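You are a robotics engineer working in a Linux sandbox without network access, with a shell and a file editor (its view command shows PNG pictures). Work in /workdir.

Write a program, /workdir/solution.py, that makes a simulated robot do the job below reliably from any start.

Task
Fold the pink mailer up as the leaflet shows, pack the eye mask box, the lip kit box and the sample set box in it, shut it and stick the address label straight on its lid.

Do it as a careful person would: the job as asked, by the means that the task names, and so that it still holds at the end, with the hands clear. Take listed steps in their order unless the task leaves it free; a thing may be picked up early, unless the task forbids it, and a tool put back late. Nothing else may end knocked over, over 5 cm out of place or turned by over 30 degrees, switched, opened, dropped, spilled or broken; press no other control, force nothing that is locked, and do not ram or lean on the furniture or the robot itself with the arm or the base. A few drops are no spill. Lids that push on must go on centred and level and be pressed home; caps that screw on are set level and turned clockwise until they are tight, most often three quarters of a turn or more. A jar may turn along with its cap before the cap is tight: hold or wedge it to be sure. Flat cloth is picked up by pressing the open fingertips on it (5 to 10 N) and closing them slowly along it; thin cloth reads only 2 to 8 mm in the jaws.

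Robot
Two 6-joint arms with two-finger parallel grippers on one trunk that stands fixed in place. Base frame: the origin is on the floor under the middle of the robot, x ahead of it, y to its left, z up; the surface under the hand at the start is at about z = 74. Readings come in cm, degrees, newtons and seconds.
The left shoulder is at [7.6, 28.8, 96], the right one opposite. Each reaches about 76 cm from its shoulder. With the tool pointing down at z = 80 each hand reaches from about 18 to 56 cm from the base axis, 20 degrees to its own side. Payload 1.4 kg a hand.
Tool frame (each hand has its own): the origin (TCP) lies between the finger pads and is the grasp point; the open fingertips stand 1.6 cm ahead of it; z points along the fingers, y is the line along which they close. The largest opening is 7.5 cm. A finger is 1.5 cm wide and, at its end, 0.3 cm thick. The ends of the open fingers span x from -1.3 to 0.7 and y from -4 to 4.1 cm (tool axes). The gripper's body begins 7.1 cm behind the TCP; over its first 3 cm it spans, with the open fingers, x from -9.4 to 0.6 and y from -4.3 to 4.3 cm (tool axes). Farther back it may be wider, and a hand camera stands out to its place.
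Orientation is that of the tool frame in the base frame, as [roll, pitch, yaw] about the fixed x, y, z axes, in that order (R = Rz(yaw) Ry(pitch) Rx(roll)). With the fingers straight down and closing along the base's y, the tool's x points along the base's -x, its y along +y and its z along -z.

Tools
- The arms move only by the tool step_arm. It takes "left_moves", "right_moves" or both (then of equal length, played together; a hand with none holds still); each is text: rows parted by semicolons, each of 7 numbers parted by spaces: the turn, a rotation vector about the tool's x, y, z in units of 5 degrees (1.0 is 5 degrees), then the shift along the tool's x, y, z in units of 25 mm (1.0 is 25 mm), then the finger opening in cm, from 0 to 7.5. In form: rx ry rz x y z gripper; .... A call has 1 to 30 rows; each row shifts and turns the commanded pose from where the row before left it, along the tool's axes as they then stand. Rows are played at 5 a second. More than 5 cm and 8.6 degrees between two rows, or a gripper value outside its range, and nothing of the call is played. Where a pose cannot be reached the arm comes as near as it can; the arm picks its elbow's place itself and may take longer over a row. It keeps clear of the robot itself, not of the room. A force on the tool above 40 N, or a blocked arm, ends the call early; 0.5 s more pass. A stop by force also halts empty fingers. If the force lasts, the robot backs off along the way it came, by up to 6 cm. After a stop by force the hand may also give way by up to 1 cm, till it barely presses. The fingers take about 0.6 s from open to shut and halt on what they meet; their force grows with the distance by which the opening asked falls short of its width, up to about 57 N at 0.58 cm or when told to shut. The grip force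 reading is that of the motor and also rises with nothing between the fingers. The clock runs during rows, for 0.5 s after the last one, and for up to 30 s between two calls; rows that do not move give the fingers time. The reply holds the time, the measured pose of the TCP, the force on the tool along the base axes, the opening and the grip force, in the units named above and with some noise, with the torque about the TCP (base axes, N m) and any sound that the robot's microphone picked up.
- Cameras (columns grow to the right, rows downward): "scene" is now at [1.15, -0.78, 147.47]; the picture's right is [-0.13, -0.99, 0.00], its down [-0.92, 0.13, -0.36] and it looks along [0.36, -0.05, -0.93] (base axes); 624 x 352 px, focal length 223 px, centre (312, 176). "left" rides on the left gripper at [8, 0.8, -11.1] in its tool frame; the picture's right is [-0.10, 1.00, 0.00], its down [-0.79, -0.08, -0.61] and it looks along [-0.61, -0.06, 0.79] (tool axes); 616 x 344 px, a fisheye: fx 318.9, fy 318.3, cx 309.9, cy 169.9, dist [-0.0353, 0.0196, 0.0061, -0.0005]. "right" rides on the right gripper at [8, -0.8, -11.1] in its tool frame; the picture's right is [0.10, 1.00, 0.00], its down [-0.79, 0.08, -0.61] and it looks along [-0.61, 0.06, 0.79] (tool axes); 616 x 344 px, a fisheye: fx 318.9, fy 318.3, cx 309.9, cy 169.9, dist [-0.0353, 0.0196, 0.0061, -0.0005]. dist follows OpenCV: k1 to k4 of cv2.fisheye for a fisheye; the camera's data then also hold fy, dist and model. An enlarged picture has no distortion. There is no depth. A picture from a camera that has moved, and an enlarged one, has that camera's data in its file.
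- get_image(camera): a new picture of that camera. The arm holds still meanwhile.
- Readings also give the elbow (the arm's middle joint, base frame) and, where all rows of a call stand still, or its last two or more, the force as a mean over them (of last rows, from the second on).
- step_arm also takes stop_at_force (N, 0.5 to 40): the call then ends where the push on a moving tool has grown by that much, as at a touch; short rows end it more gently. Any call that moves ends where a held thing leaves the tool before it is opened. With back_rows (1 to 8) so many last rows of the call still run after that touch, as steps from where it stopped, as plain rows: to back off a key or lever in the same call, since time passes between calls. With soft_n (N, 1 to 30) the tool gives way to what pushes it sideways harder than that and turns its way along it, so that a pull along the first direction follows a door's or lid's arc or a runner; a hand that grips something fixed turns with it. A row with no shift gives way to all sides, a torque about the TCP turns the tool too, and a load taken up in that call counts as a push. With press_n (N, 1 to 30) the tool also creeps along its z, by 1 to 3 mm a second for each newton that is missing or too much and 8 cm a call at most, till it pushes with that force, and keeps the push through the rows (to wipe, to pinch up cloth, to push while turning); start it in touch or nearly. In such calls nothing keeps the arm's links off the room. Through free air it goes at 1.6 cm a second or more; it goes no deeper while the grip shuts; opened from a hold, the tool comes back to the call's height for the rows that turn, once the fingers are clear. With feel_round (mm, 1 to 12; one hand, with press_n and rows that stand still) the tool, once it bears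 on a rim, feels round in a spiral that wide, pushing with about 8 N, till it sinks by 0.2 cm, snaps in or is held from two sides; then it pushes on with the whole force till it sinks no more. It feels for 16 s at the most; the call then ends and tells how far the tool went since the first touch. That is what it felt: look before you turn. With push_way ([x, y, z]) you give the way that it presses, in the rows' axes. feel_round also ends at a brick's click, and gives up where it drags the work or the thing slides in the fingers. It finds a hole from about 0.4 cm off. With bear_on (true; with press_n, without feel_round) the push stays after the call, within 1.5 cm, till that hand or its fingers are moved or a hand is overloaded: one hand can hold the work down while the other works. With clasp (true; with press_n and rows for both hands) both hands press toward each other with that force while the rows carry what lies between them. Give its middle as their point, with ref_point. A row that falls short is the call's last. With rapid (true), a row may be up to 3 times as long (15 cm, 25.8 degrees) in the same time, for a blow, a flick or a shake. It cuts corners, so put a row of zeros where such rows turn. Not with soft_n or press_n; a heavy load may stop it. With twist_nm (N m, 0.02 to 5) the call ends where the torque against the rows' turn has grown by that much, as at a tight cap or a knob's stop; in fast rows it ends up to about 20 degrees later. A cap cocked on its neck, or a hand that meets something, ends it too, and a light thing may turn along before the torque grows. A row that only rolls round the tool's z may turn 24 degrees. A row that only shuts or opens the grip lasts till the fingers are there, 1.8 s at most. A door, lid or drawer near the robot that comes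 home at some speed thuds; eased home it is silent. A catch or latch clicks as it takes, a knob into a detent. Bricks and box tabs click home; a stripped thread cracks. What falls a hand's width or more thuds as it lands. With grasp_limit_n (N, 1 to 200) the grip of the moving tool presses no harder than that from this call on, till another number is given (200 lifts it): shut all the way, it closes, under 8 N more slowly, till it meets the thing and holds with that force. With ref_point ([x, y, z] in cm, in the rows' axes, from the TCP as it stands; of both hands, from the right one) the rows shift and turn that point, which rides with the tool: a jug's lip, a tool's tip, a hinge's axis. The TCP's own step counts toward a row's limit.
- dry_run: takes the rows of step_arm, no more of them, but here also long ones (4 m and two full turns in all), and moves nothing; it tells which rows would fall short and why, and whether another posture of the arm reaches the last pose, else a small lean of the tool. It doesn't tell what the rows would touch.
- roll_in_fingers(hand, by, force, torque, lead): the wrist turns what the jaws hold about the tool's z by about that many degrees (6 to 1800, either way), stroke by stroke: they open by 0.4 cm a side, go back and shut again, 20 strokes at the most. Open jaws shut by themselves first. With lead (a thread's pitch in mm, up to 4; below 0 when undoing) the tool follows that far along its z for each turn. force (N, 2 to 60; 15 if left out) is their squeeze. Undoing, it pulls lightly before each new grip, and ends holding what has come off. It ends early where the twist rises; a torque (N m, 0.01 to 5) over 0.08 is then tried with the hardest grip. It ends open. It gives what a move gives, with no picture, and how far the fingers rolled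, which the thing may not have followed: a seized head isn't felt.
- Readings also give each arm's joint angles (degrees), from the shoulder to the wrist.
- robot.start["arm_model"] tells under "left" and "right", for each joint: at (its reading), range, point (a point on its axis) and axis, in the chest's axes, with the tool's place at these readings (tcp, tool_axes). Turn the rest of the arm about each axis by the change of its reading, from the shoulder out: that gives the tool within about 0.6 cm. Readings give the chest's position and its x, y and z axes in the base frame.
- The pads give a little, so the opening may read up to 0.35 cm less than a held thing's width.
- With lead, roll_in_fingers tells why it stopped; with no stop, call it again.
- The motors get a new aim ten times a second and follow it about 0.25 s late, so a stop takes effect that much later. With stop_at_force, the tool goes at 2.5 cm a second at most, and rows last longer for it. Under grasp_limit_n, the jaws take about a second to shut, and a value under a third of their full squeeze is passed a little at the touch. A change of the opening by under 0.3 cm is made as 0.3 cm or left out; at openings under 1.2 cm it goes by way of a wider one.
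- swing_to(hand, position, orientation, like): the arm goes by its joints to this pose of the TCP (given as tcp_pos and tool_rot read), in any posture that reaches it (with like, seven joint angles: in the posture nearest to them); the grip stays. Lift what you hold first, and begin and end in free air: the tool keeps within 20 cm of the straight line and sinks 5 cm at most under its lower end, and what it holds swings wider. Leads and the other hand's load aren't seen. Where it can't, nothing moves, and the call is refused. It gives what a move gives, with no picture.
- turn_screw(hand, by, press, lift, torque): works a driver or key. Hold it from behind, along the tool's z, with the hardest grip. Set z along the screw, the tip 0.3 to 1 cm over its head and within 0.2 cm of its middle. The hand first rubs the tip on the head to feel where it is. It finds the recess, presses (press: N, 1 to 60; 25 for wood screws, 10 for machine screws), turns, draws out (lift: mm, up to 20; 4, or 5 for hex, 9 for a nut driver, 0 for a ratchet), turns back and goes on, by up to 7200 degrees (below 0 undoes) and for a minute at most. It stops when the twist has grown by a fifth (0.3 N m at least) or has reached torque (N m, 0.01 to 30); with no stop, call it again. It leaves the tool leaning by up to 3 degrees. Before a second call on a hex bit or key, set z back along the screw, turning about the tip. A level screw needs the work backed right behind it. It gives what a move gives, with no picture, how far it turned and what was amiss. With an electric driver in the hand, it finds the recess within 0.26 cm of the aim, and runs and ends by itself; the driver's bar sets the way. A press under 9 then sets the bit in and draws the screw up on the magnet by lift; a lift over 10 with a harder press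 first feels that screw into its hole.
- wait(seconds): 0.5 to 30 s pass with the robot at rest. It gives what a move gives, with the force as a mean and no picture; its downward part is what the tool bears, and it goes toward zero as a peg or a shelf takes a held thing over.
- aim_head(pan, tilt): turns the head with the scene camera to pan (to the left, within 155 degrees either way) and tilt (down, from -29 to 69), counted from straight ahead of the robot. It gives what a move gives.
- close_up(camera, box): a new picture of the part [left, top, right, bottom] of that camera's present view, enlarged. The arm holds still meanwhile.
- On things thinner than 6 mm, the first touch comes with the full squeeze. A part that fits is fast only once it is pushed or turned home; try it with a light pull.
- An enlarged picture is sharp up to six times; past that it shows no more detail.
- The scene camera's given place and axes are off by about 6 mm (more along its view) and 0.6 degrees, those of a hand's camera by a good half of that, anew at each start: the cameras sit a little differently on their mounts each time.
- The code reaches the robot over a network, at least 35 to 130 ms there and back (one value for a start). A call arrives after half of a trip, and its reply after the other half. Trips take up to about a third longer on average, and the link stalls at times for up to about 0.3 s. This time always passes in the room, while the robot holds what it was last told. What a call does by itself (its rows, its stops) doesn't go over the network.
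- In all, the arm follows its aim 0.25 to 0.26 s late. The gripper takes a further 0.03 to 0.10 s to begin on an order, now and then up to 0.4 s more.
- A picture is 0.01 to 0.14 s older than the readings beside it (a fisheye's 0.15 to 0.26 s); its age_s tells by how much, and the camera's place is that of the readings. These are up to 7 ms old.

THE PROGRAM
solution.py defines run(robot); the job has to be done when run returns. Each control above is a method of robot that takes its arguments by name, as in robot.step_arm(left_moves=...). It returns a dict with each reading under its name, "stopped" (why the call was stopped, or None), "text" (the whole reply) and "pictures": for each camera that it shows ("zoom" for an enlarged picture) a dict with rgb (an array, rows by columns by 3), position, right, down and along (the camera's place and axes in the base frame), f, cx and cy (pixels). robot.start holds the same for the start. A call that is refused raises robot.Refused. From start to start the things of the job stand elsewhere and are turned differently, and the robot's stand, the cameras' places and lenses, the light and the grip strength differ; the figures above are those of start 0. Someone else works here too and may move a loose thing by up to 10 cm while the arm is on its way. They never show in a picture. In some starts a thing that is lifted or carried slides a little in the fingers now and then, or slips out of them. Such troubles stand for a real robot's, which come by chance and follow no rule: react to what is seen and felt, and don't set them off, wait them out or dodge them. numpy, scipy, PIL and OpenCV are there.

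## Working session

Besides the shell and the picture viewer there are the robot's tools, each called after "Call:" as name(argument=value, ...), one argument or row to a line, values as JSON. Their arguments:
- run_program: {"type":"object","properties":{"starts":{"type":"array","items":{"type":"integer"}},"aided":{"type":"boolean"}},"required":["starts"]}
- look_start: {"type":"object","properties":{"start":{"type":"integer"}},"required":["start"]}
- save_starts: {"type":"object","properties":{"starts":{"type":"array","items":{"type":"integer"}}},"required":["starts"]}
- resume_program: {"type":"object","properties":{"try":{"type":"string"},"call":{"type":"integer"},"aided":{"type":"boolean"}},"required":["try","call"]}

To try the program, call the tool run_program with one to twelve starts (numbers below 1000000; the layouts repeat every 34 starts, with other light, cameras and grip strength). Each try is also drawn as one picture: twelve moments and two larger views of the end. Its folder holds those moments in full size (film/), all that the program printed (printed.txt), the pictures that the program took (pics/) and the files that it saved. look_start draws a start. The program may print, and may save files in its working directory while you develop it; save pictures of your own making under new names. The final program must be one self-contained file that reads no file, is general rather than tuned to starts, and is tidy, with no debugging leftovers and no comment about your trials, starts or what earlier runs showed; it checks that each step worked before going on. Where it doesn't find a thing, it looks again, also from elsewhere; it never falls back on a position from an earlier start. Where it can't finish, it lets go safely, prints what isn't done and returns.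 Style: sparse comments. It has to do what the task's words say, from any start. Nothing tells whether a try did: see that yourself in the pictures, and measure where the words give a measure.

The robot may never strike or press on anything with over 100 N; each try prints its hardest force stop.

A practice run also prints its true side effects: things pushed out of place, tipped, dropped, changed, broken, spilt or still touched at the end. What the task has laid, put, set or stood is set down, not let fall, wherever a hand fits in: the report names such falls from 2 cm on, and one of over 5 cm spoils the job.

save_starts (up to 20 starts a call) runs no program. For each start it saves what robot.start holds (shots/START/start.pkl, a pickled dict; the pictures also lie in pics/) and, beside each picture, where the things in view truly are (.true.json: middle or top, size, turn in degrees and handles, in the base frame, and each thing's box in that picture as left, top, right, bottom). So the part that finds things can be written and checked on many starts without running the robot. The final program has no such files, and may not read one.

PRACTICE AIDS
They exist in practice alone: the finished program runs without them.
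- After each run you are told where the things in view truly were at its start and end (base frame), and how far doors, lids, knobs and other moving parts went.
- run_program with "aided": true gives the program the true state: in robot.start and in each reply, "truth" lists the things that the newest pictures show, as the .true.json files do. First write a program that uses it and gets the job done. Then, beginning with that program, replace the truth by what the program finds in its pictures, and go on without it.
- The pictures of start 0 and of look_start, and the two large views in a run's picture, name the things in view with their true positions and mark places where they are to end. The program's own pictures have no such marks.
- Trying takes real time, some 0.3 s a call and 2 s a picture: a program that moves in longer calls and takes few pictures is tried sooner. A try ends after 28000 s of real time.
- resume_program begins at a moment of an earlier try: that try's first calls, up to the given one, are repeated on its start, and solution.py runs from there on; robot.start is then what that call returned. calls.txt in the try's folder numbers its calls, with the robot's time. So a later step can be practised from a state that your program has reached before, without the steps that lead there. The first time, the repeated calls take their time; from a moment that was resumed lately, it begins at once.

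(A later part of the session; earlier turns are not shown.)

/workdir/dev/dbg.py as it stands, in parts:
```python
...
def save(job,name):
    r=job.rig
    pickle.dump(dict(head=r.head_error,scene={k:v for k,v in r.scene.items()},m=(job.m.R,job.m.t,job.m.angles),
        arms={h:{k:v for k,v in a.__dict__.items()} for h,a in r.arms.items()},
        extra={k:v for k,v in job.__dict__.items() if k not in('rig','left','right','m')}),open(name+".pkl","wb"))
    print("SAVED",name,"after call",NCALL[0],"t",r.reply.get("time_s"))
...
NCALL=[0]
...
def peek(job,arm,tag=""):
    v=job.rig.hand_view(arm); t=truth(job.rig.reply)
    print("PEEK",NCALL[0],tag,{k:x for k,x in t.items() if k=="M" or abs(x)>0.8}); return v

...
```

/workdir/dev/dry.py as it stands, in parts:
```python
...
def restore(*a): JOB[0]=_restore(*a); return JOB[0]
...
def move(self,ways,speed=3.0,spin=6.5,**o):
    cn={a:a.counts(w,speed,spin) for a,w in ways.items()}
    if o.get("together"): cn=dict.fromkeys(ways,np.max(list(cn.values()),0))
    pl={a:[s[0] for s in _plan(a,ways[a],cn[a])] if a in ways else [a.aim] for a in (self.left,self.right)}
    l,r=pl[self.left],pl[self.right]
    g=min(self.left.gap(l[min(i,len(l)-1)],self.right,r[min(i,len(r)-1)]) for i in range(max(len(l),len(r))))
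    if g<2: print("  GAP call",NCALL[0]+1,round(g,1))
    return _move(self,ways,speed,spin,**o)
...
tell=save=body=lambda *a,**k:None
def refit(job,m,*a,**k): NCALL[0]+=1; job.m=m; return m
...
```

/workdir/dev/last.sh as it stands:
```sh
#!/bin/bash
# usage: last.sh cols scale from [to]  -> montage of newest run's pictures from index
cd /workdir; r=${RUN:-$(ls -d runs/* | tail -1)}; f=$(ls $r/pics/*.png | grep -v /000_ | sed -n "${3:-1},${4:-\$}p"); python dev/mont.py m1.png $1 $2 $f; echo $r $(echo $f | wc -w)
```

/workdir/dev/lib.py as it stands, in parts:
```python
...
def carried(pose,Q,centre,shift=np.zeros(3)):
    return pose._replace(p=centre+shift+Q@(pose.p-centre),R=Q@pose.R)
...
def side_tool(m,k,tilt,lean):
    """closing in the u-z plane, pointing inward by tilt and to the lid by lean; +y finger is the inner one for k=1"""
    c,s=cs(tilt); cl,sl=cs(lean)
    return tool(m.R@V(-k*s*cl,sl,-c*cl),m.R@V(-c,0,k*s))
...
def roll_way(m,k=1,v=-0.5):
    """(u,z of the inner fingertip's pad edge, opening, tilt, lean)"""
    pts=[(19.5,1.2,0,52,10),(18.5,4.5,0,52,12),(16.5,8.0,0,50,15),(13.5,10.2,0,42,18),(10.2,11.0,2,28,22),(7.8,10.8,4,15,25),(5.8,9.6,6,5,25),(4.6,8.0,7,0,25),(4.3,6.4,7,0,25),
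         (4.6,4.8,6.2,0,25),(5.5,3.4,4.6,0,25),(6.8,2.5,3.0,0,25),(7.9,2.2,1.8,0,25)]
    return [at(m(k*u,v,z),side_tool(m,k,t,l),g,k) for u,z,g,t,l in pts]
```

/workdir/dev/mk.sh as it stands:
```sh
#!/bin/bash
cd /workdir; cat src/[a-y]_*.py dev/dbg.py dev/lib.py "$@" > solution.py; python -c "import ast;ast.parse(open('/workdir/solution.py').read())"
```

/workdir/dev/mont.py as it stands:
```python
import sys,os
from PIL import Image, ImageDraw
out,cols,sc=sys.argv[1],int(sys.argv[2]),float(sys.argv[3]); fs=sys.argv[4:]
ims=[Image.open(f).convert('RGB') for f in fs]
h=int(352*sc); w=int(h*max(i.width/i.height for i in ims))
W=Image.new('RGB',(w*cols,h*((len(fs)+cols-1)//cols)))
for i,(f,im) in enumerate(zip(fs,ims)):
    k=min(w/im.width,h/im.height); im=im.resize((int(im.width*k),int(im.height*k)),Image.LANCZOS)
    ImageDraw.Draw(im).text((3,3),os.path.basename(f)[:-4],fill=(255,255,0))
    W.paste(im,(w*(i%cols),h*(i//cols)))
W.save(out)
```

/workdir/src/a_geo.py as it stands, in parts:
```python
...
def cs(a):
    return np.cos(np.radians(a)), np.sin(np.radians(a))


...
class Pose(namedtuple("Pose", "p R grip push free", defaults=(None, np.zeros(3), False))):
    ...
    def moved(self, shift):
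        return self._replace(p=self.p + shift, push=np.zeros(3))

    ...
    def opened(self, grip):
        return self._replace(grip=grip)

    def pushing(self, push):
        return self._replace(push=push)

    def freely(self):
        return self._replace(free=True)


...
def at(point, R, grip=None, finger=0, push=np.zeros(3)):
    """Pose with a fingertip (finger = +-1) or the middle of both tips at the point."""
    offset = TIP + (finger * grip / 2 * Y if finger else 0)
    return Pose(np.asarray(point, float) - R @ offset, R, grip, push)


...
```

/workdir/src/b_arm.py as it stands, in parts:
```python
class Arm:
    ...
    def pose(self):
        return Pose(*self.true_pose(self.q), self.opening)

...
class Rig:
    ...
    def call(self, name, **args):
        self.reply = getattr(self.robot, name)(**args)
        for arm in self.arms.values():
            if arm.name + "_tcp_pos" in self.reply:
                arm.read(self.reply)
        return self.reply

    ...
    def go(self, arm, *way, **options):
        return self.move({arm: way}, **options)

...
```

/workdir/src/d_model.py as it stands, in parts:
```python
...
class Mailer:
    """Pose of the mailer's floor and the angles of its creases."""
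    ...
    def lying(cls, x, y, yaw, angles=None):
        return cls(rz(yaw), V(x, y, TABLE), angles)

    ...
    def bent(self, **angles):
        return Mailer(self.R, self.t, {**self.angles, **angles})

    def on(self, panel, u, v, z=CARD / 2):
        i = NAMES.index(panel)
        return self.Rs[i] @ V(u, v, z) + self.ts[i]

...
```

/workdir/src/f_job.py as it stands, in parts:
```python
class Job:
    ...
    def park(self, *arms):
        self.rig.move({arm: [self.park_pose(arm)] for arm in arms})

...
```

Call:
resume_program(
  try="056_start4",
  call=156,
  aided=true,
)

```text
start 4: the program ran to its end; ended at 473 s after 24 calls; force stops 0; side effects: parcel right front ear is still touched; parcel right back ear is still touched; parcel left inner is still touched; picture: runs/058_start4/film.png
truly, at the start (base frame, cm): pink mailer middle [36.6, -5.0, 74.1], turned -91.0 degrees; eye mask box middle [46.0, -43.1, 74.8], turned -52.0 degrees; pink mailer inside top [37.0, -5.0, 74.3], turned -91.0 degrees; lip kit box middle [29.1, -38.5, 74.8], turned -45.0 degrees; sample set box middle [51.3, -26.4, 74.8], turned 76.0 degrees; address label middle [39.3, 32.5, 81.5], turned -111.0 degrees; pink mailer right inner wall middle [36.3, -24.4, 74.1], turned to 0.0 degrees (shut 90.0, open 0.0); label feeder middle [42.6, 31.2, 77.7], turned -111.0 degrees; pink mailer right wall top middle [36.4, -21.0, 74.1], turned to 0.0 degrees (shut 90.0, open 0.0); pink mailer right front ear middle [27.5, -16.5, 74.1], turned to -0.0 degrees (shut 90.0, open 0.0); pink mailer right outer wall middle [36.4, -17.5, 74.1], turned to -0.0 degrees (shut 90.0, open 0.0); pink mailer right back ear middle [45.4, -16.8, 74.1], turned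 to 0.0 degrees (shut 90.0, open 0.0); pink mailer front wall middle [27.6, -4.9, 74.1], turned to 0.0 degrees (shut 90.0, open 0.0); pink mailer left inner wall middle [37.0, 14.4, 74.1], turned to 0.0 degrees (shut 90.0, open 0.0); mailer leaflet middle [63.4, 36.2, 87.3], turned -90.0 degrees; pink mailer left wall top middle [36.9, 11.0, 74.1], turned to 0.0 degrees (shut 90.0, open 0.0)
truly, at the end (base frame, cm): pink mailer middle [39.6, -14.3, 74.2], turned -85.0 degrees; eye mask box middle [46.0, -43.1, 74.8], turned -52.0 degrees; pink mailer inside top [40.0, -14.3, 74.3], turned -85.0 degrees; lip kit box middle [29.1, -38.5, 74.8], turned -45.0 degrees; sample set box middle [51.3, -26.4, 74.8], turned 76.0 degrees; address label middle [39.3, 32.5, 81.5], turned -111.0 degrees; pink mailer left outer wall middle [38.9, -5.0, 77.3], turned to 89.1 degrees (shut 90.0, open 0.0); pink mailer left inner wall middle [39.0, -6.3, 77.7], turned to 101.3 degrees (shut 90.0, open 0.0); pink mailer left front ear middle [35.5, -5.6, 77.3], turned to 89.5 degrees (shut 90.0, open 0.0); pink mailer left wall top middle [38.9, -5.3, 80.6], turned to 65.7 degrees (shut 90.0, open 0.0); pink mailer right front ear middle [37.0, -23.5, 77.3], turned to 91.5 degrees (shut 90.0, open 0.0); pink mailer right back ear middle [43.6, -23.0, 77.2], turned to 91.2 degrees (shut 90.0, open 0.0); pink mailer right outer wall middle [40.7, -26.8, 74.2], turned to 0.3 degrees (shut 90.0, open 0.0); pink mailer right wall top middle [41.0, -30.3, 74.3], turned to 0.8 degrees (shut 90.0, open 0.0); pink mailer front wall middle [33.6, -14.8, 77.3], turned to 87.9 degrees (shut 90.0, open 0.0); pink mailer right inner wall middle [41.2, -33.7, 74.4], turned to 0.7 degrees (shut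 90.0, open 0.0)
truly, parts that move: pink mailer right inner wall turns from 90 (shut) to 0 (open) degrees: 0 at the start, 0 to 0.7 on the way, 0.7 at the end; pink mailer right wall top turns from 90 (shut) to 0 (open) degrees: 0 at the start, 0 to 0.8 on the way, 0.8 at the end; pink mailer right front ear turns from 90 (shut) to 0 (open) degrees: -0 at the start, -0 to 93 on the way, 91.5 at the end; pink mailer right outer wall turns from 90 (shut) to 0 (open) degrees: -0 at the start, -0 to 0.4 on the way, 0.3 at the end; pink mailer right back ear turns from 90 (shut) to 0 (open) degrees: 0 at the start, 0 to 92.6 on the way, 91.2 at the end; pink mailer front wall turns from 90 (shut) to 0 (open) degrees: 0 at the start, 0 to 89 on the way, 87.9 at the end; pink mailer left inner wall turns from 90 (shut) to 0 (open) degrees: 0 at the start, -0.1 to 110.3 on the way, 101.3 at the end; pink mailer left wall top turns from 90 (shut) to 0 (open) degrees: 0 at the start, -0.5 to 70.1 on the way, 65.7 at the end
'topL': 39.6, 'outerL': 90.2, 'earFR': 92.4, 'earBR': 92.1, 'earBL': 89.8, 'earFL': 89.8, 'innerL': 42.9, 'wingL': -3.9, 'front~': 86, 'back~': 93}
press [166] left tip [-7.26  0.25  5.68] goal [-6.91 -0.31  5.99] F [ 1.29  1.01 12.1 ] dq [-0.5   0.31 -0.04  0.09  0.85 -0.15] open 6.11
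PEEK 167  {'M': ([39.4, -15.0, 74.1], -86.0, 0), 'outerL': 87.7, 'topL': 60.0, 'earFR': 92.3, 'earBL': 89.5, 'earFL': 89.3, 'earBR': 92.0, 'innerL': 62.5, 'wingL': -2.2, 'front~': 86, 'back~': 92}
SEE 168  {'M': ([39.4, -15.0, 74.1], -86.0, 0), 'outerL': 87.7, 'topL': 60.2, 'earFR': 92.3, 'earBL': 89.5, 'earFL': 89.3, 'earBR': 92.0, 'innerL': 62.3, 'wingL': -2.2, 'front~': 86, 'back~': 92}
SAVED pressed after call 168 t None
(6.9, 5.1, 4.0, 45, 22) [169] left tip [-6.99  0.08  4.64] goal [-6.91 -0.31  5.08] F [3.25 1.87 5.2 ] dq [-0.06  0.74 -0.61  0.31  0.94  0.04] open 4.03
PEEK 170  {'M': ([39.5, -15.0, 74.1], -87.0, 0), 'outerL': 86.3, 'topL': 70.1, 'innerL': 68.5, 'earFL': 89.2, 'earFR': 91.9, 'earBR': 91.8, 'earBL': 89.4, 'wingL': -2.8, 'front~': 88, 'back~': 92}
   NOTE 171 stopped in row 4 (left hand): the held thing left the tool; the commanded pose is now the measured one
(7.2, 4.3, 2.8, 30, 24) [172] left tip [-7.79 -0.06  3.72] goal [-7.21 -0.31  4.28] F [1.2  1.22 6.8 ] dq [-0.08  0.4   0.03  0.21  1.36 -1.55] open 2.71
PEEK 173  {'M': ([39.7, -14.5, 74.2], -85.0, 0), 'outerL': 88.2, 'innerL': 90.9, 'topL': 66.3, 'earFL': 89.4, 'earFR': 91.6, 'earBR': 91.3, 'earBL': 89.5, 'front': 87.9, 'back~': 91}
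   NOTE 174 stopped in row 4 (left hand): the held thing left the tool; the commanded pose is now the measured one
(7.75, 3.6, 1.9, 15, 25) [175] left tip [-8.54 -0.6   2.79] goal [-7.76 -0.31  3.58] F [1.01 0.13 1.6 ] dq [-0.1   0.62  0.23  1.05  0.39 -0.03] open 1.88
PEEK 176  {'M': ([39.6, -14.3, 74.2], -85.0, 0), 'outerL': 89.1, 'innerL': 98.3, 'earFL': 89.5, 'topL': 69.7, 'earFR': 91.2, 'earBR': 90.8, 'earBL': 89.5, 'front': 87.9, 'back~': 91}
(8.5, 3.2, 0.6, 0, 25) [177] left tip [-9.17 -0.72  2.39] goal [-8.51 -0.31  3.19] F [-4.97 -0.84  2.7 ] dq [-0.24  0.4   0.98  0.33 -0.37  0.06] open 0.89
PEEK 178  {'M': ([39.6, -14.4, 74.2], -85.0, 0), 'innerL': 110.2, 'outerL': 90.4, 'earFL': 89.9, 'topL': 69.8, 'earFR': 91.6, 'earBR': 91.3, 'earBL': 89.9, 'front': 87.9, 'back~': 91}
PEEK 180 open {'M': ([39.6, -14.3, 74.2], -85.0, 0), 'outerL': 89.1, 'innerL': 101.3, 'earFL': 89.5, 'topL': 65.7, 'earFR': 91.5, 'earBR': 91.2, 'earBL': 89.5, 'front': 87.9, 'back~': 91}
```

```bash
cd /workdir && cut -c1-200 runs/058_start4/printed.txt | sed -n 1,8p; dev/last.sh 4 0.7 2
```

```text
SEE 157  {'M': ([39.3, -15.1, 74.1], -86.0, 0), 'earFR': 92.5, 'earBR': 92.2, 'innerL': 10.2, 'topL': 11.0, 'outerL': 12.8, 'front': 88.2, 'back': 91.8}
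   FIT [ 38.48 -15.44  74.  ] -85.8 tilt 0 {'front': (89, 2.0), 'back': (91, 0.2), 'outerL': (13, 1.3), 'innerL': (11, 2.3)} 0.57 143
3 [158] left tip [-10.55  -0.39  10.61] goal [-10.2   -0.31  10.99] F [-1.9   0.14 -0.9 ] dq [-0.17 -0.09  0.14  1.08  0.26 -0.18] open 3.96
PEEK 159  {'M': ([39.3, -15.0, 74.1], -86.0, 0), 'innerL': 6.1, 'earFR': 92.3, 'earBR': 92.1, 'topL': 10.1, 'outerL': 78.8, 'wingL': -1.2, 'earFL': 88.4, 'earBL': 89.3, 'front~': 88, 'back~': 92}
5 [160] left tip [-6.47 -0.18  9.49] goal [-6.5  -0.3   8.79] F [-2.26 -0.74  2.9 ] dq [-0.2  -0.74  0.19 -0.37 -0.34  0.04] open 7.1
PEEK 161  {'M': ([39.4, -15.0, 74.1], -86.0, 0), 'topL': 33.6, 'earFR': 92.3, 'earBR': 92.0, 'outerL': 90.2, 'innerL': 18.1, 'earFL': 89.8, 'earBL': 89.8, 'wingL': -4.5, 'front~': 86, 'back~': 93}
7 [162] left tip [-6.59  0.42  8.07] goal [-6.9  -0.3   5.99] F [-5.21 -0.02  5.8 ] dq [-0.71 -1.01 -0.17 -2.85 -1.34  0.42] open 6.07
PEEK 163  {'M': ([39.4, -15.0, 74.1], -86.0, 0), 'topL': 38.5, 'outerL': 90.4, 'earFR': 92.4, 'earBR': 92.1, 'earBL': 90.0, 'innerL': 36.4, 'earFL': 90.0, 'wingL': -3.9, 'front~': 86, 'back~': 93}
runs/058_start4 12
```

View /workdir/m1.png

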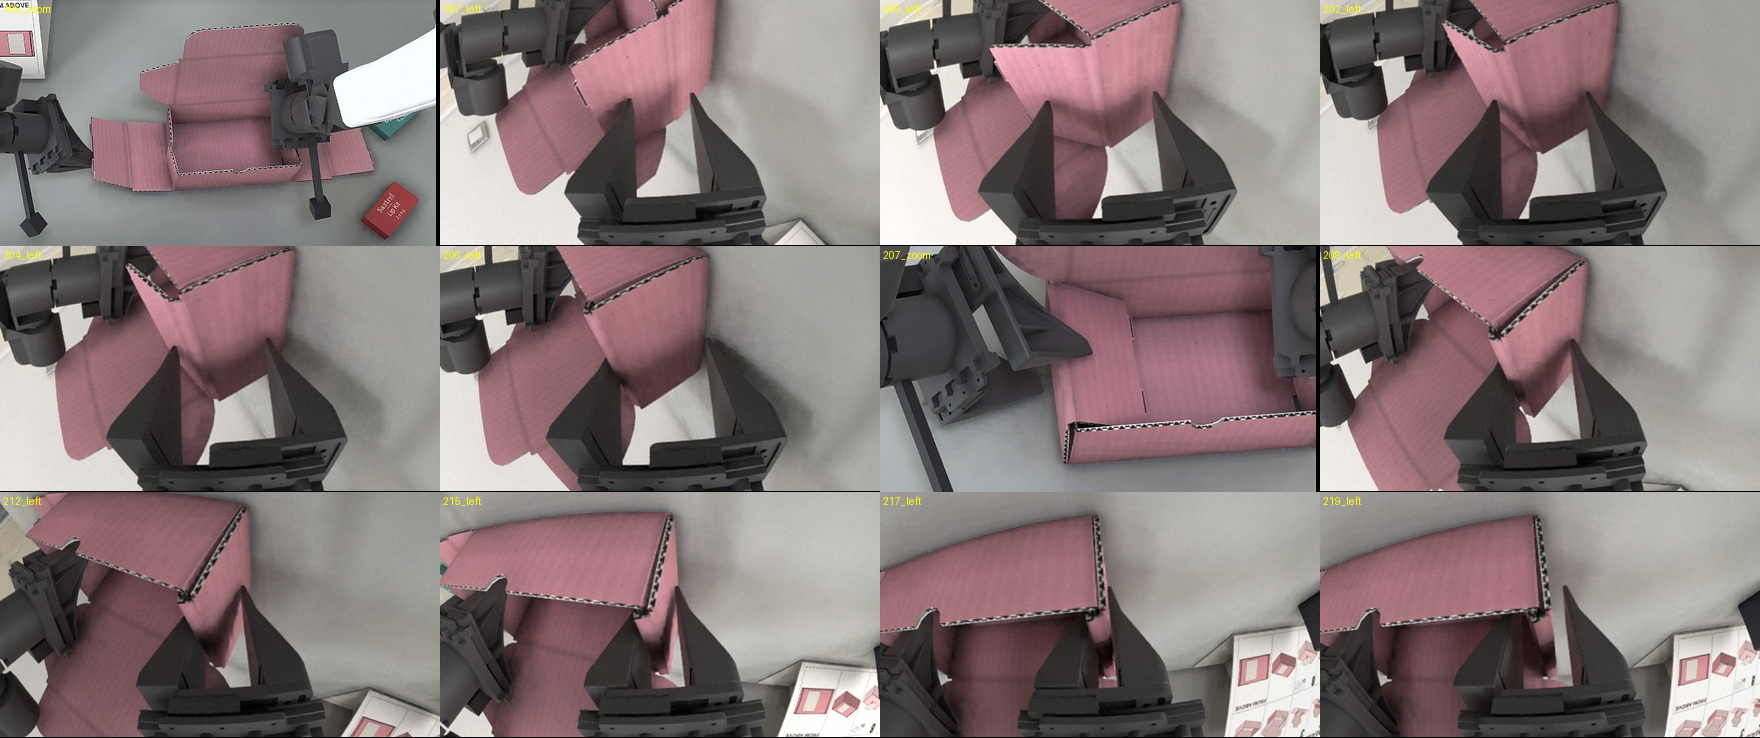

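```bash
cd /workdir
cat >> dev/lib.py <<'EOF'
def fold_ears(job,arm,k,m):
    rig=job.rig; U=k*m.R[:,0]; s="R" if k>0 else "L"
    def back(a): return at(m.bent(**{"earB"+s:a}).on("earB"+s,k*(8.98+3.3),5.9+2.4,-0.35),side_tool(m,k,45,np.interp(a,(0,130),(0,45))),0)
    S=back(-20)
    rig.go(arm,S.moved(6*U+6*Z).freely(),S._replace(p=S.p+4*U),S)
    rig.go(arm,*[back(a) for a in range(0,196,15)],speed=2)
    rig.call("wait",seconds=2)
    def front(a): c,s=cs(a); return at(m(k*(9+3.6*c+0.4*s),-5.9+3.6*s-0.6*c,4.6),side_tool(m,k,35,16),0)
    S=front(-30)
    rig.go(arm,*[back(a) for a in range(150,59,-15)],back(60).moved(4*U+6*Z),S.moved(6*Z).freely(),S)
    rig.go(arm,*[front(a) for a in range(-15,196,15)],speed=2)
    rig.call("wait",seconds=2)
    rig.go(arm,*[front(a) for a in range(165,59,-15)],front(60).moved(8*U+8*Z))
EOF
cat > dev/e.py <<'EOF'
def run(robot):
    job=restore(robot,"/workdir/runs/053_start4/ready.pkl"); NCALL[0]=94; rig=job.rig; m=job.m
    L,Rt=job.left,job.right
    def P(v,z,g,l=31): return at(m(8.9,v,z),side_tool(m,1,0,l),g)
    S=P(1.0,2.0,4)
    rig.go(Rt,S.back(9).freely(),S)
    S=S.opened(0); rig.go(Rt,S.opened(1.5),S,S,S,S,S,grasp_limit_n=4); tell(job,Rt,"pinch")
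    z=2.0; d=1.0
    for i in range(8):
        z-=d; C=P(1.0,z,0); rig.go(Rt,C,C,speed=0.5); tell(job,Rt,z)
        m1=refit(job,job.m,dict(back=6,lid=0.5),shift=0.3,spin=1)
        if m1["back"]>86: break
        d=np.clip((88-m1["back"])/12,0.2,0.6)
    A=Rt.goal; rig.go(Rt,A,A,A,A,A,grasp_limit_n=200)
    B=L.pose.opened(2); rig.go(L,B,B,B,B.back(8)); job.park(L)
    m=refit(job,job.m.bent(front=89,earBR=88,earFR=88),dict(front=2,back=2,lid=1)); save(job,"held")
    A=Rt.pose.opened(0); m1=Mailer.lying(39,-14,-90,m.angles); Q=m1.R@m.R.T
    A1=carried(A,Q,m.t,m1.t-m.t); job.m=m1
    rig.go(Rt,A.moved(1.5*Z),A1.moved(1.5*Z),A1.pushing(-5*Z),speed=1.5)
    m=refit(job,m1,dict(front=2,back=2,lid=1)); U=-m.R[:,0]
    fold_ears(job,L,-1,m)
    m=refit(job,m.bent(earBL=90,earFL=90),dict(front=2,back=2,lid=1,earBL=8,earFL=8),uvz=(-4,0,3),half=24); save(job,"leftears")
    A1=Rt.goal
    rig.go(Rt,A1.moved(4*Z),speed=1.5)
    way=roll_way(m,-1); S=way[0].moved(0.6*Z)
    rig.go(L,S.moved(4.3*U+8*Z).freely(),S.moved(4.3*U+1.5*Z),S)
    rig.move({Rt:[A1],L:[way[1]]},speed=1.0,together=True)
    m=refit(job,m.bent(outerL=13,topL=11,innerL=10),dict(front=2,back=2,outerL=3,innerL=5)); save(job,"under")
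    def P(u,z,g,t,l): return at(m(-u,-0.3,z),side_tool(m,-1,t,l),g,-1)
    way=[P(*p) for p in ((16.5,8.0,0,52,14),(13.5,10.2,1,52,16),(10.2,11.0,4,52,18),(7.8,10.4,6.5,54,20),(6.5,8.8,7,56,20),(6.5,7.2,6.6,58,20),(6.9,6.0,6,60,20))]
    for a,b in ((0,5),(5,7)):
        rig.go(L,*way[a:b],speed=1.5); tell(job,L,b,-1); peek(job,L)
    for F in (5,12):
        rig.go(L,way[-1].pushing(-F*Z)); tell(job,L,"press",-1); peek(job,L)
    save(job,"pressed")
    for p,F in (((6.9,5.1,4.0,45,22),8),((7.2,4.3,2.8,30,24),6),((7.75,3.6,1.9,15,25),4),((8.2,3.2,1.1,0,25),2),((8.5,3.2,0.6,0,25),2)):
        rig.go(L,P(*p).pushing(-F*Z),speed=1.0,spin=4); tell(job,L,p,-1); peek(job,L)
    save(job,"shut")
    C=L.pose; rig.go(L,C.opened(0.6),*[C.opened(3)]*4); peek(job,L,"open")
EOF
dev/mk.sh dev/e.py; python dev/dry.py
```

```text
  HIT call 114 left front -0.0 step 2 / 6 sphere 20
  HIT call 120 left front -0.3 step 13 / 14 sphere 23
dry ok 150
```

Call:
resume_program(
  try="053_start4",
  call=94,
  aided=true,
)

```text
start 4: the program ran to its end; ended at 413 s after 44 calls; force stops 0; side effects: parcel right front ear is still touched; parcel right back ear is still touched; picture: runs/059_start4/film.png
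truly, at the start (base frame, cm): pink mailer middle [36.6, -5.0, 74.1], turned -91.0 degrees; eye mask box middle [46.0, -43.1, 74.8], turned -52.0 degrees; pink mailer inside top [37.0, -5.0, 74.3], turned -91.0 degrees; lip kit box middle [29.1, -38.5, 74.8], turned -45.0 degrees; sample set box middle [51.3, -26.4, 74.8], turned 76.0 degrees; address label middle [39.3, 32.5, 81.5], turned -111.0 degrees; pink mailer right inner wall middle [36.3, -24.4, 74.1], turned to 0.0 degrees (shut 90.0, open 0.0); label feeder middle [42.6, 31.2, 77.7], turned -111.0 degrees; pink mailer right wall top middle [36.4, -21.0, 74.1], turned to 0.0 degrees (shut 90.0, open 0.0); pink mailer right front ear middle [27.5, -16.5, 74.1], turned to -0.0 degrees (shut 90.0, open 0.0); pink mailer right outer wall middle [36.4, -17.5, 74.1], turned to -0.0 degrees (shut 90.0, open 0.0); pink mailer right back ear middle [45.4, -16.8, 74.1], turned to 0.0 degrees (shut 90.0, open 0.0); pink mailer front wall middle [27.6, -4.9, 74.1], turned to 0.0 degrees (shut 90.0, open 0.0); pink mailer left inner wall middle [37.0, 14.4, 74.1], turned to 0.0 degrees (shut 90.0, open 0.0); mailer leaflet middle [63.4, 36.2, 87.3], turned -90.0 degrees; pink mailer left wall top middle [36.9, 11.0, 74.1], turned to 0.0 degrees (shut 90.0, open 0.0)
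truly, at the end (base frame, cm): pink mailer middle [39.1, -14.8, 74.1], turned -88.0 degrees; eye mask box middle [46.0, -43.1, 74.8], turned -52.0 degrees; pink mailer inside top [39.5, -14.7, 74.3], turned -88.0 degrees; lip kit box middle [29.1, -38.5, 74.8], turned -45.0 degrees; sample set box middle [51.3, -26.4, 74.8], turned 76.0 degrees; address label middle [39.3, 32.5, 81.5], turned -111.0 degrees; pink mailer left front ear middle [34.2, -3.7, 77.2], turned to 33.9 degrees (shut 90.0, open 0.0); pink mailer right back ear middle [42.7, -23.5, 77.2], turned to 92.6 degrees (shut 90.0, open 0.0); pink mailer right front ear middle [36.0, -23.7, 77.3], turned to 93.0 degrees (shut 90.0, open 0.0); pink mailer right outer wall middle [39.5, -27.3, 74.2], turned to 0.6 degrees (shut 90.0, open 0.0); pink mailer left outer wall middle [38.7, -2.3, 74.2], turned to 0.0 degrees (shut 90.0, open 0.0); pink mailer left back ear middle [42.2, -5.5, 77.2], turned to 87.0 degrees (shut 90.0, open 0.0); pink mailer left wall top middle [38.6, 1.2, 74.3], turned to 32.8 degrees (shut 90.0, open 0.0); pink mailer right wall top middle [39.6, -30.7, 74.2], turned to 0.8 degrees (shut 90.0, open 0.0); pink mailer left inner wall middle [38.5, 4.1, 76.2], turned to -0.5 degrees (shut 90.0, open 0.0); pink mailer front wall middle [33.1, -14.9, 77.3], turned to 87.0 degrees (shut 90.0, open 0.0)
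truly, parts that move: pink mailer right inner wall turns from 90 (shut) to 0 (open) degrees: 0 at the start, 0 to 0.7 on the way, 0.7 at the end; pink mailer right wall top turns from 90 (shut) to 0 (open) degrees: 0 at the start, 0 to 0.9 on the way, 0.8 at the end; pink mailer right front ear turns from 90 (shut) to 0 (open) degrees: -0 at the start, -0 to 93.8 on the way, 93 at the end; pink mailer right outer wall turns from 90 (shut) to 0 (open) degrees: -0 at the start, -0 to 0.8 on the way, 0.6 at the end; pink mailer right back ear turns from 90 (shut) to 0 (open) degrees: 0 at the start, 0 to 93.2 on the way, 92.6 at the end; pink mailer front wall turns from 90 (shut) to 0 (open) degrees: 0 at the start, 0 to 88.7 on the way, 87 at the end; pink mailer left inner wall turns from 90 (shut) to 0 (open) degrees: 0 at the start, -0.6 to 14.5 on the way, -0.5 at the end; pink mailer left wall top turns from 90 (shut) to 0 (open) degrees: 0 at the start, -0.5 to 32.9 on the way, 32.8 at the end
pen 6.04
PEEK 122  {'M': ([39.2, -14.8, 74.1], -89.0, 0), 'earBR': 92.6, 'earFR': 93.0, 'earFL': 45.2, 'earBL': 91.6, 'topL': 32.9, 'front': 86.9, 'back~': 91}
press [123] left tip [-7.01 -0.11  5.94] goal [-6.9  -0.31  5.99] F [1.33 1.17 5.6 ] dq [-0.08  0.1   0.17 -0.59  0.57 -0.21] open 6.01
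PEEK 124  {'M': ([39.2, -14.8, 74.1], -89.0, 0), 'earBR': 92.6, 'earFR': 93.0, 'earFL': 44.7, 'earBL': 91.6, 'topL': 32.9, 'front': 86.9, 'back~': 91}
press [125] left tip [-7.18 -0.34  5.47] goal [-6.9  -0.31  5.99] F [ 2.33  0.85 12.  ] dq [-0.    0.22  0.4   0.06  0.75 -0.39] open 5.94
PEEK 126  {'M': ([39.2, -14.8, 74.1], -89.0, 0), 'earBR': 92.6, 'earFR': 93.0, 'earFL': 44.6, 'earBL': 91.6, 'topL': 32.9, 'front': 86.9, 'back~': 91}
SAVED pressed after call 126 t None
(6.9, 5.1, 4.0, 45, 22) [127] left tip [-7.77 -0.65  3.5 ] goal [-6.91 -0.31  5.09] F [-2.1  -0.15  6.4 ] dq [-0.12  1.16  0.63  0.68  1.09 -0.39] open 4.03
PEEK 128  {'M': ([39.1, -14.8, 74.1], -88.0, 0), 'earBR': 92.5, 'earFR': 93.0, 'earFL': 38.2, 'earBL': 87.5, 'topL': 32.9, 'front': 87.0, 'back~': 88}
(7.2, 4.3, 2.8, 30, 24) [129] left tip [-8.72 -1.43  2.52] goal [-7.21 -0.31  4.28] F [-0.11 -0.5   1.1 ] dq [-0.13  0.82  0.68  3.02  0.32 -0.65] open 2.77
PEEK 130  {'M': ([39.1, -14.8, 74.1], -88.0, 0), 'earFL': 24.0, 'earBR': 92.6, 'earFR': 93.1, 'earBL': 87.0, 'topL': 32.9, 'front': 87.0, 'back~': 88}
(7.75, 3.6, 1.9, 15, 25) [131] left tip [-9.34 -1.62  1.55] goal [-7.76 -0.31  3.58] F [-1.14 -1.68  0.6 ] dq [ 0.09  1.51  1.03  1.92  0.09 -0.34] open 1.85
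PEEK 132  {'M': ([39.1, -14.8, 74.1], -88.0, 0), 'earFL': 24.9, 'earBR': 92.6, 'earFR': 93.1, 'earBL': 87.0, 'topL': 32.8, 'front': 87.0, 'back~': 88}
(8.2, 3.2, 1.1, 0, 25) [133] left tip [-8.75 -0.94  2.36] goal [-8.21 -0.31  3.19] F [-2.05 -2.06 -0.2 ] dq [ 0.12  0.72  0.4   0.72 -0.35  0.1 ] open 1.06
PEEK 134  {'M': ([39.1, -14.8, 74.1], -88.0, 0), 'earBR': 92.6, 'earFR': 93.0, 'earFL': 33.9, 'earBL': 87.0, 'topL': 32.8, 'front': 87.0, 'back~': 88}
(8.5, 3.2, 0.6, 0, 25) [135] left tip [-9.08 -1.08  2.13] goal [-8.51 -0.31  3.19] F [-0.82 -0.78 -0.5 ] dq [ 0.17  0.91  0.59  0.66 -0.38  0.08] open 0.69
PEEK 136  {'M': ([39.1, -14.8, 74.1], -88.0, 0), 'earBR': 92.6, 'earFR': 93.0, 'earFL': 33.9, 'earBL': 87.0, 'topL': 32.8, 'front': 87.0, 'back~': 88}
SAVED shut after call 136 t None
PEEK 138 open {'M': ([39.1, -14.8, 74.1], -88.0, 0), 'earFL': 33.9, 'earBR': 92.6, 'earFR': 93.0, 'earBL': 87.0, 'topL': 32.8, 'front': 87.0, 'back~': 88}
```

```bash
cd /workdir && cut -c1-200 runs/059_start4/printed.txt | sed -n 1,28p
```

```text
pinch [96] right tip [9.01 1.29 2.5 ] goal [8.92 0.99 1.99] F [ 1.27 -0.91 -0.6 ] dq [-0.1  -1.03  0.83 -1.18  0.44 -1.07] open 0.26
1.0 [97] right tip [9.16 1.17 1.95] goal [8.92 0.99 0.99] F [ 0.93 -1.74  3.  ] dq [-0.19 -1.96  0.92 -0.15  0.36 -1.08] open 0.26
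SEE 98  {'M': ([41.5, -0.2, 74.3], -94.0, 1), 'earFR': 89.5, 'earBR': 89.7, 'earFL': 1.2, 'front': 88.4, 'topR': 0.9, 'back': 81.0}
   FIT [40.84 -0.64 74.01] -93.7 tilt 0 {'back': (79, 0.5), 'lid': (0, 0.5)} 0.44 105
0.4 [99] right tip [9.19 0.9  1.14] goal [8.99 0.79 0.39] F [ 0.65 -0.66  4.1 ] dq [-0.08 -1.59  0.83 -0.17  0.36 -1.06] open 0.3
SEE 100  {'M': ([41.7, -0.3, 74.3], -94.0, 2), 'earFR': 89.6, 'earBR': 89.6, 'earFL': 1.2, 'front': 87.9, 'topR': 0.9, 'back': 89.5}
   FIT [41.03 -0.69 74.01] -93.5 tilt 0 {'back': (88, 0.4), 'lid': (0, 0.5)} 0.43 111
SEE 104  {'M': ([41.8, -0.2, 74.3], -94.0, 1), 'earFR': 89.7, 'earBR': 89.7, 'topR': 0.9, 'front': 87.9, 'back': 89.5, 'wingR': -9.9, 'lid': -1.0}
   FIT [41.05 -0.72 74.01] -93.5 tilt 0 {'front': (89, 2.0), 'back': (88, 0.6), 'lid': (0, 0.8)} 0.66 172
SAVED held after call 104 t None
SEE 106  {'M': ([39.0, -13.8, 74.2], -88.0, 1), 'earFR': 91.0, 'earBR': 90.8, 'topR': 0.9, 'front': 87.7, 'back': 89.4, 'wingR': -9.9, 'lid': -1.0, 'earFL': 1.2}
   FIT [ 38.2  -14.17  74.  ] -88.4 tilt 0 {'front': (89, 2.0), 'back': (89, 0.6), 'lid': (-1, 0.8)} 0.59 152
SEE 114  {'M': ([39.3, -14.7, 74.1], -89.0, 0), 'earFR': 92.4, 'earBR': 92.1, 'front': 87.3, 'back': 89.3, 'wingR': -9.9, 'earFL': 45.2}
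   FIT [ 38.54 -15.08  74.  ] -88.6 tilt 0 {'front': (89, 2.0), 'back': (89, 0.6), 'lid': (-1, 0.9), 'earBL': (90, 8.0), 'earFL': (90, 8.0)} 0.61 108
SAVED leftears after call 114 t None
SEE 118  {'M': ([39.2, -14.9, 74.1], -89.0, 0), 'innerL': 14.5, 'earBR': 92.7, 'earFR': 93.1, 'topL': 19.2, 'outerL': 6.7, 'earFL': 45.2, 'front': 86.9, 'back': 89.0}
   FIT [ 38.31 -15.23  74.  ] -88.7 tilt 0 {'front': (89, 2.0), 'back': (89, 0.2), 'outerL': (11, 1.4), 'innerL': (17, 2.4)} 0.6 150
SAVED under after call 118 t None
5 [119] left tip [-6.6  -0.48  8.51] goal [-6.5  -0.31  8.79] F [-1.73 -1.16 -0.2 ] dq [ 0.05 -0.01  0.1   0.78  0.09 -0.05] open 7.06
PEEK 120  {'M': ([39.2, -14.8, 74.1], -89.0, 0), 'earBR': 92.6, 'earFR': 93.0, 'earFL': 45.0, 'earBL': 91.6, 'topL': 32.9, 'back~': 90, 'front~': 87}
7 [121] left tip [-6.88 -0.07  6.23] goal [-6.9  -0.3   5.99] F [-0.28  0.81  1.8 ] dq [-0.02 -0.1   0.09 -0.73  0.47  0.01] open 6.04
PEEK 122  {'M': ([39.2, -14.8, 74.1], -89.0, 0), 'earBR': 92.6, 'earFR': 93.0, 'earFL': 45.2, 'earBL': 91.6, 'topL': 32.9, 'front': 86.9, 'back~': 91}
press [123] left tip [-7.01 -0.11  5.94] goal [-6.9  -0.31  5.99] F [1.33 1.17 5.6 ] dq [-0.08  0.1   0.17 -0.59  0.57 -0.21] open 6.01
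PEEK 124  {'M': ([39.2, -14.8, 74.1], -89.0, 0), 'earBR': 92.6, 'earFR': 93.0, 'earFL': 44.7, 'earBL': 91.6, 'topL': 32.9, 'front': 86.9, 'back~': 91}
press [125] left tip [-7.18 -0.34  5.47] goal [-6.9  -0.31  5.99] F [ 2.33  0.85 12.  ] dq [-0.    0.22  0.4   0.06  0.75 -0.39] open 5.94
PEEK 126  {'M': ([39.2, -14.8, 74.1], -89.0, 0), 'earBR': 92.6, 'earFR': 93.0, 'earFL': 44.6, 'earBL': 91.6, 'topL': 32.9, 'front': 86.9, 'back~': 91}
SAVED pressed after call 126 t None
(6.9, 5.1, 4.0, 45, 22) [127] left tip [-7.77 -0.65  3.5 ] goal [-6.91 -0.31  5.09] F [-2.1  -0.15  6.4 ] dq [-0.12  1.16  0.63  0.68  1.09 -0.39] open 4.03
```

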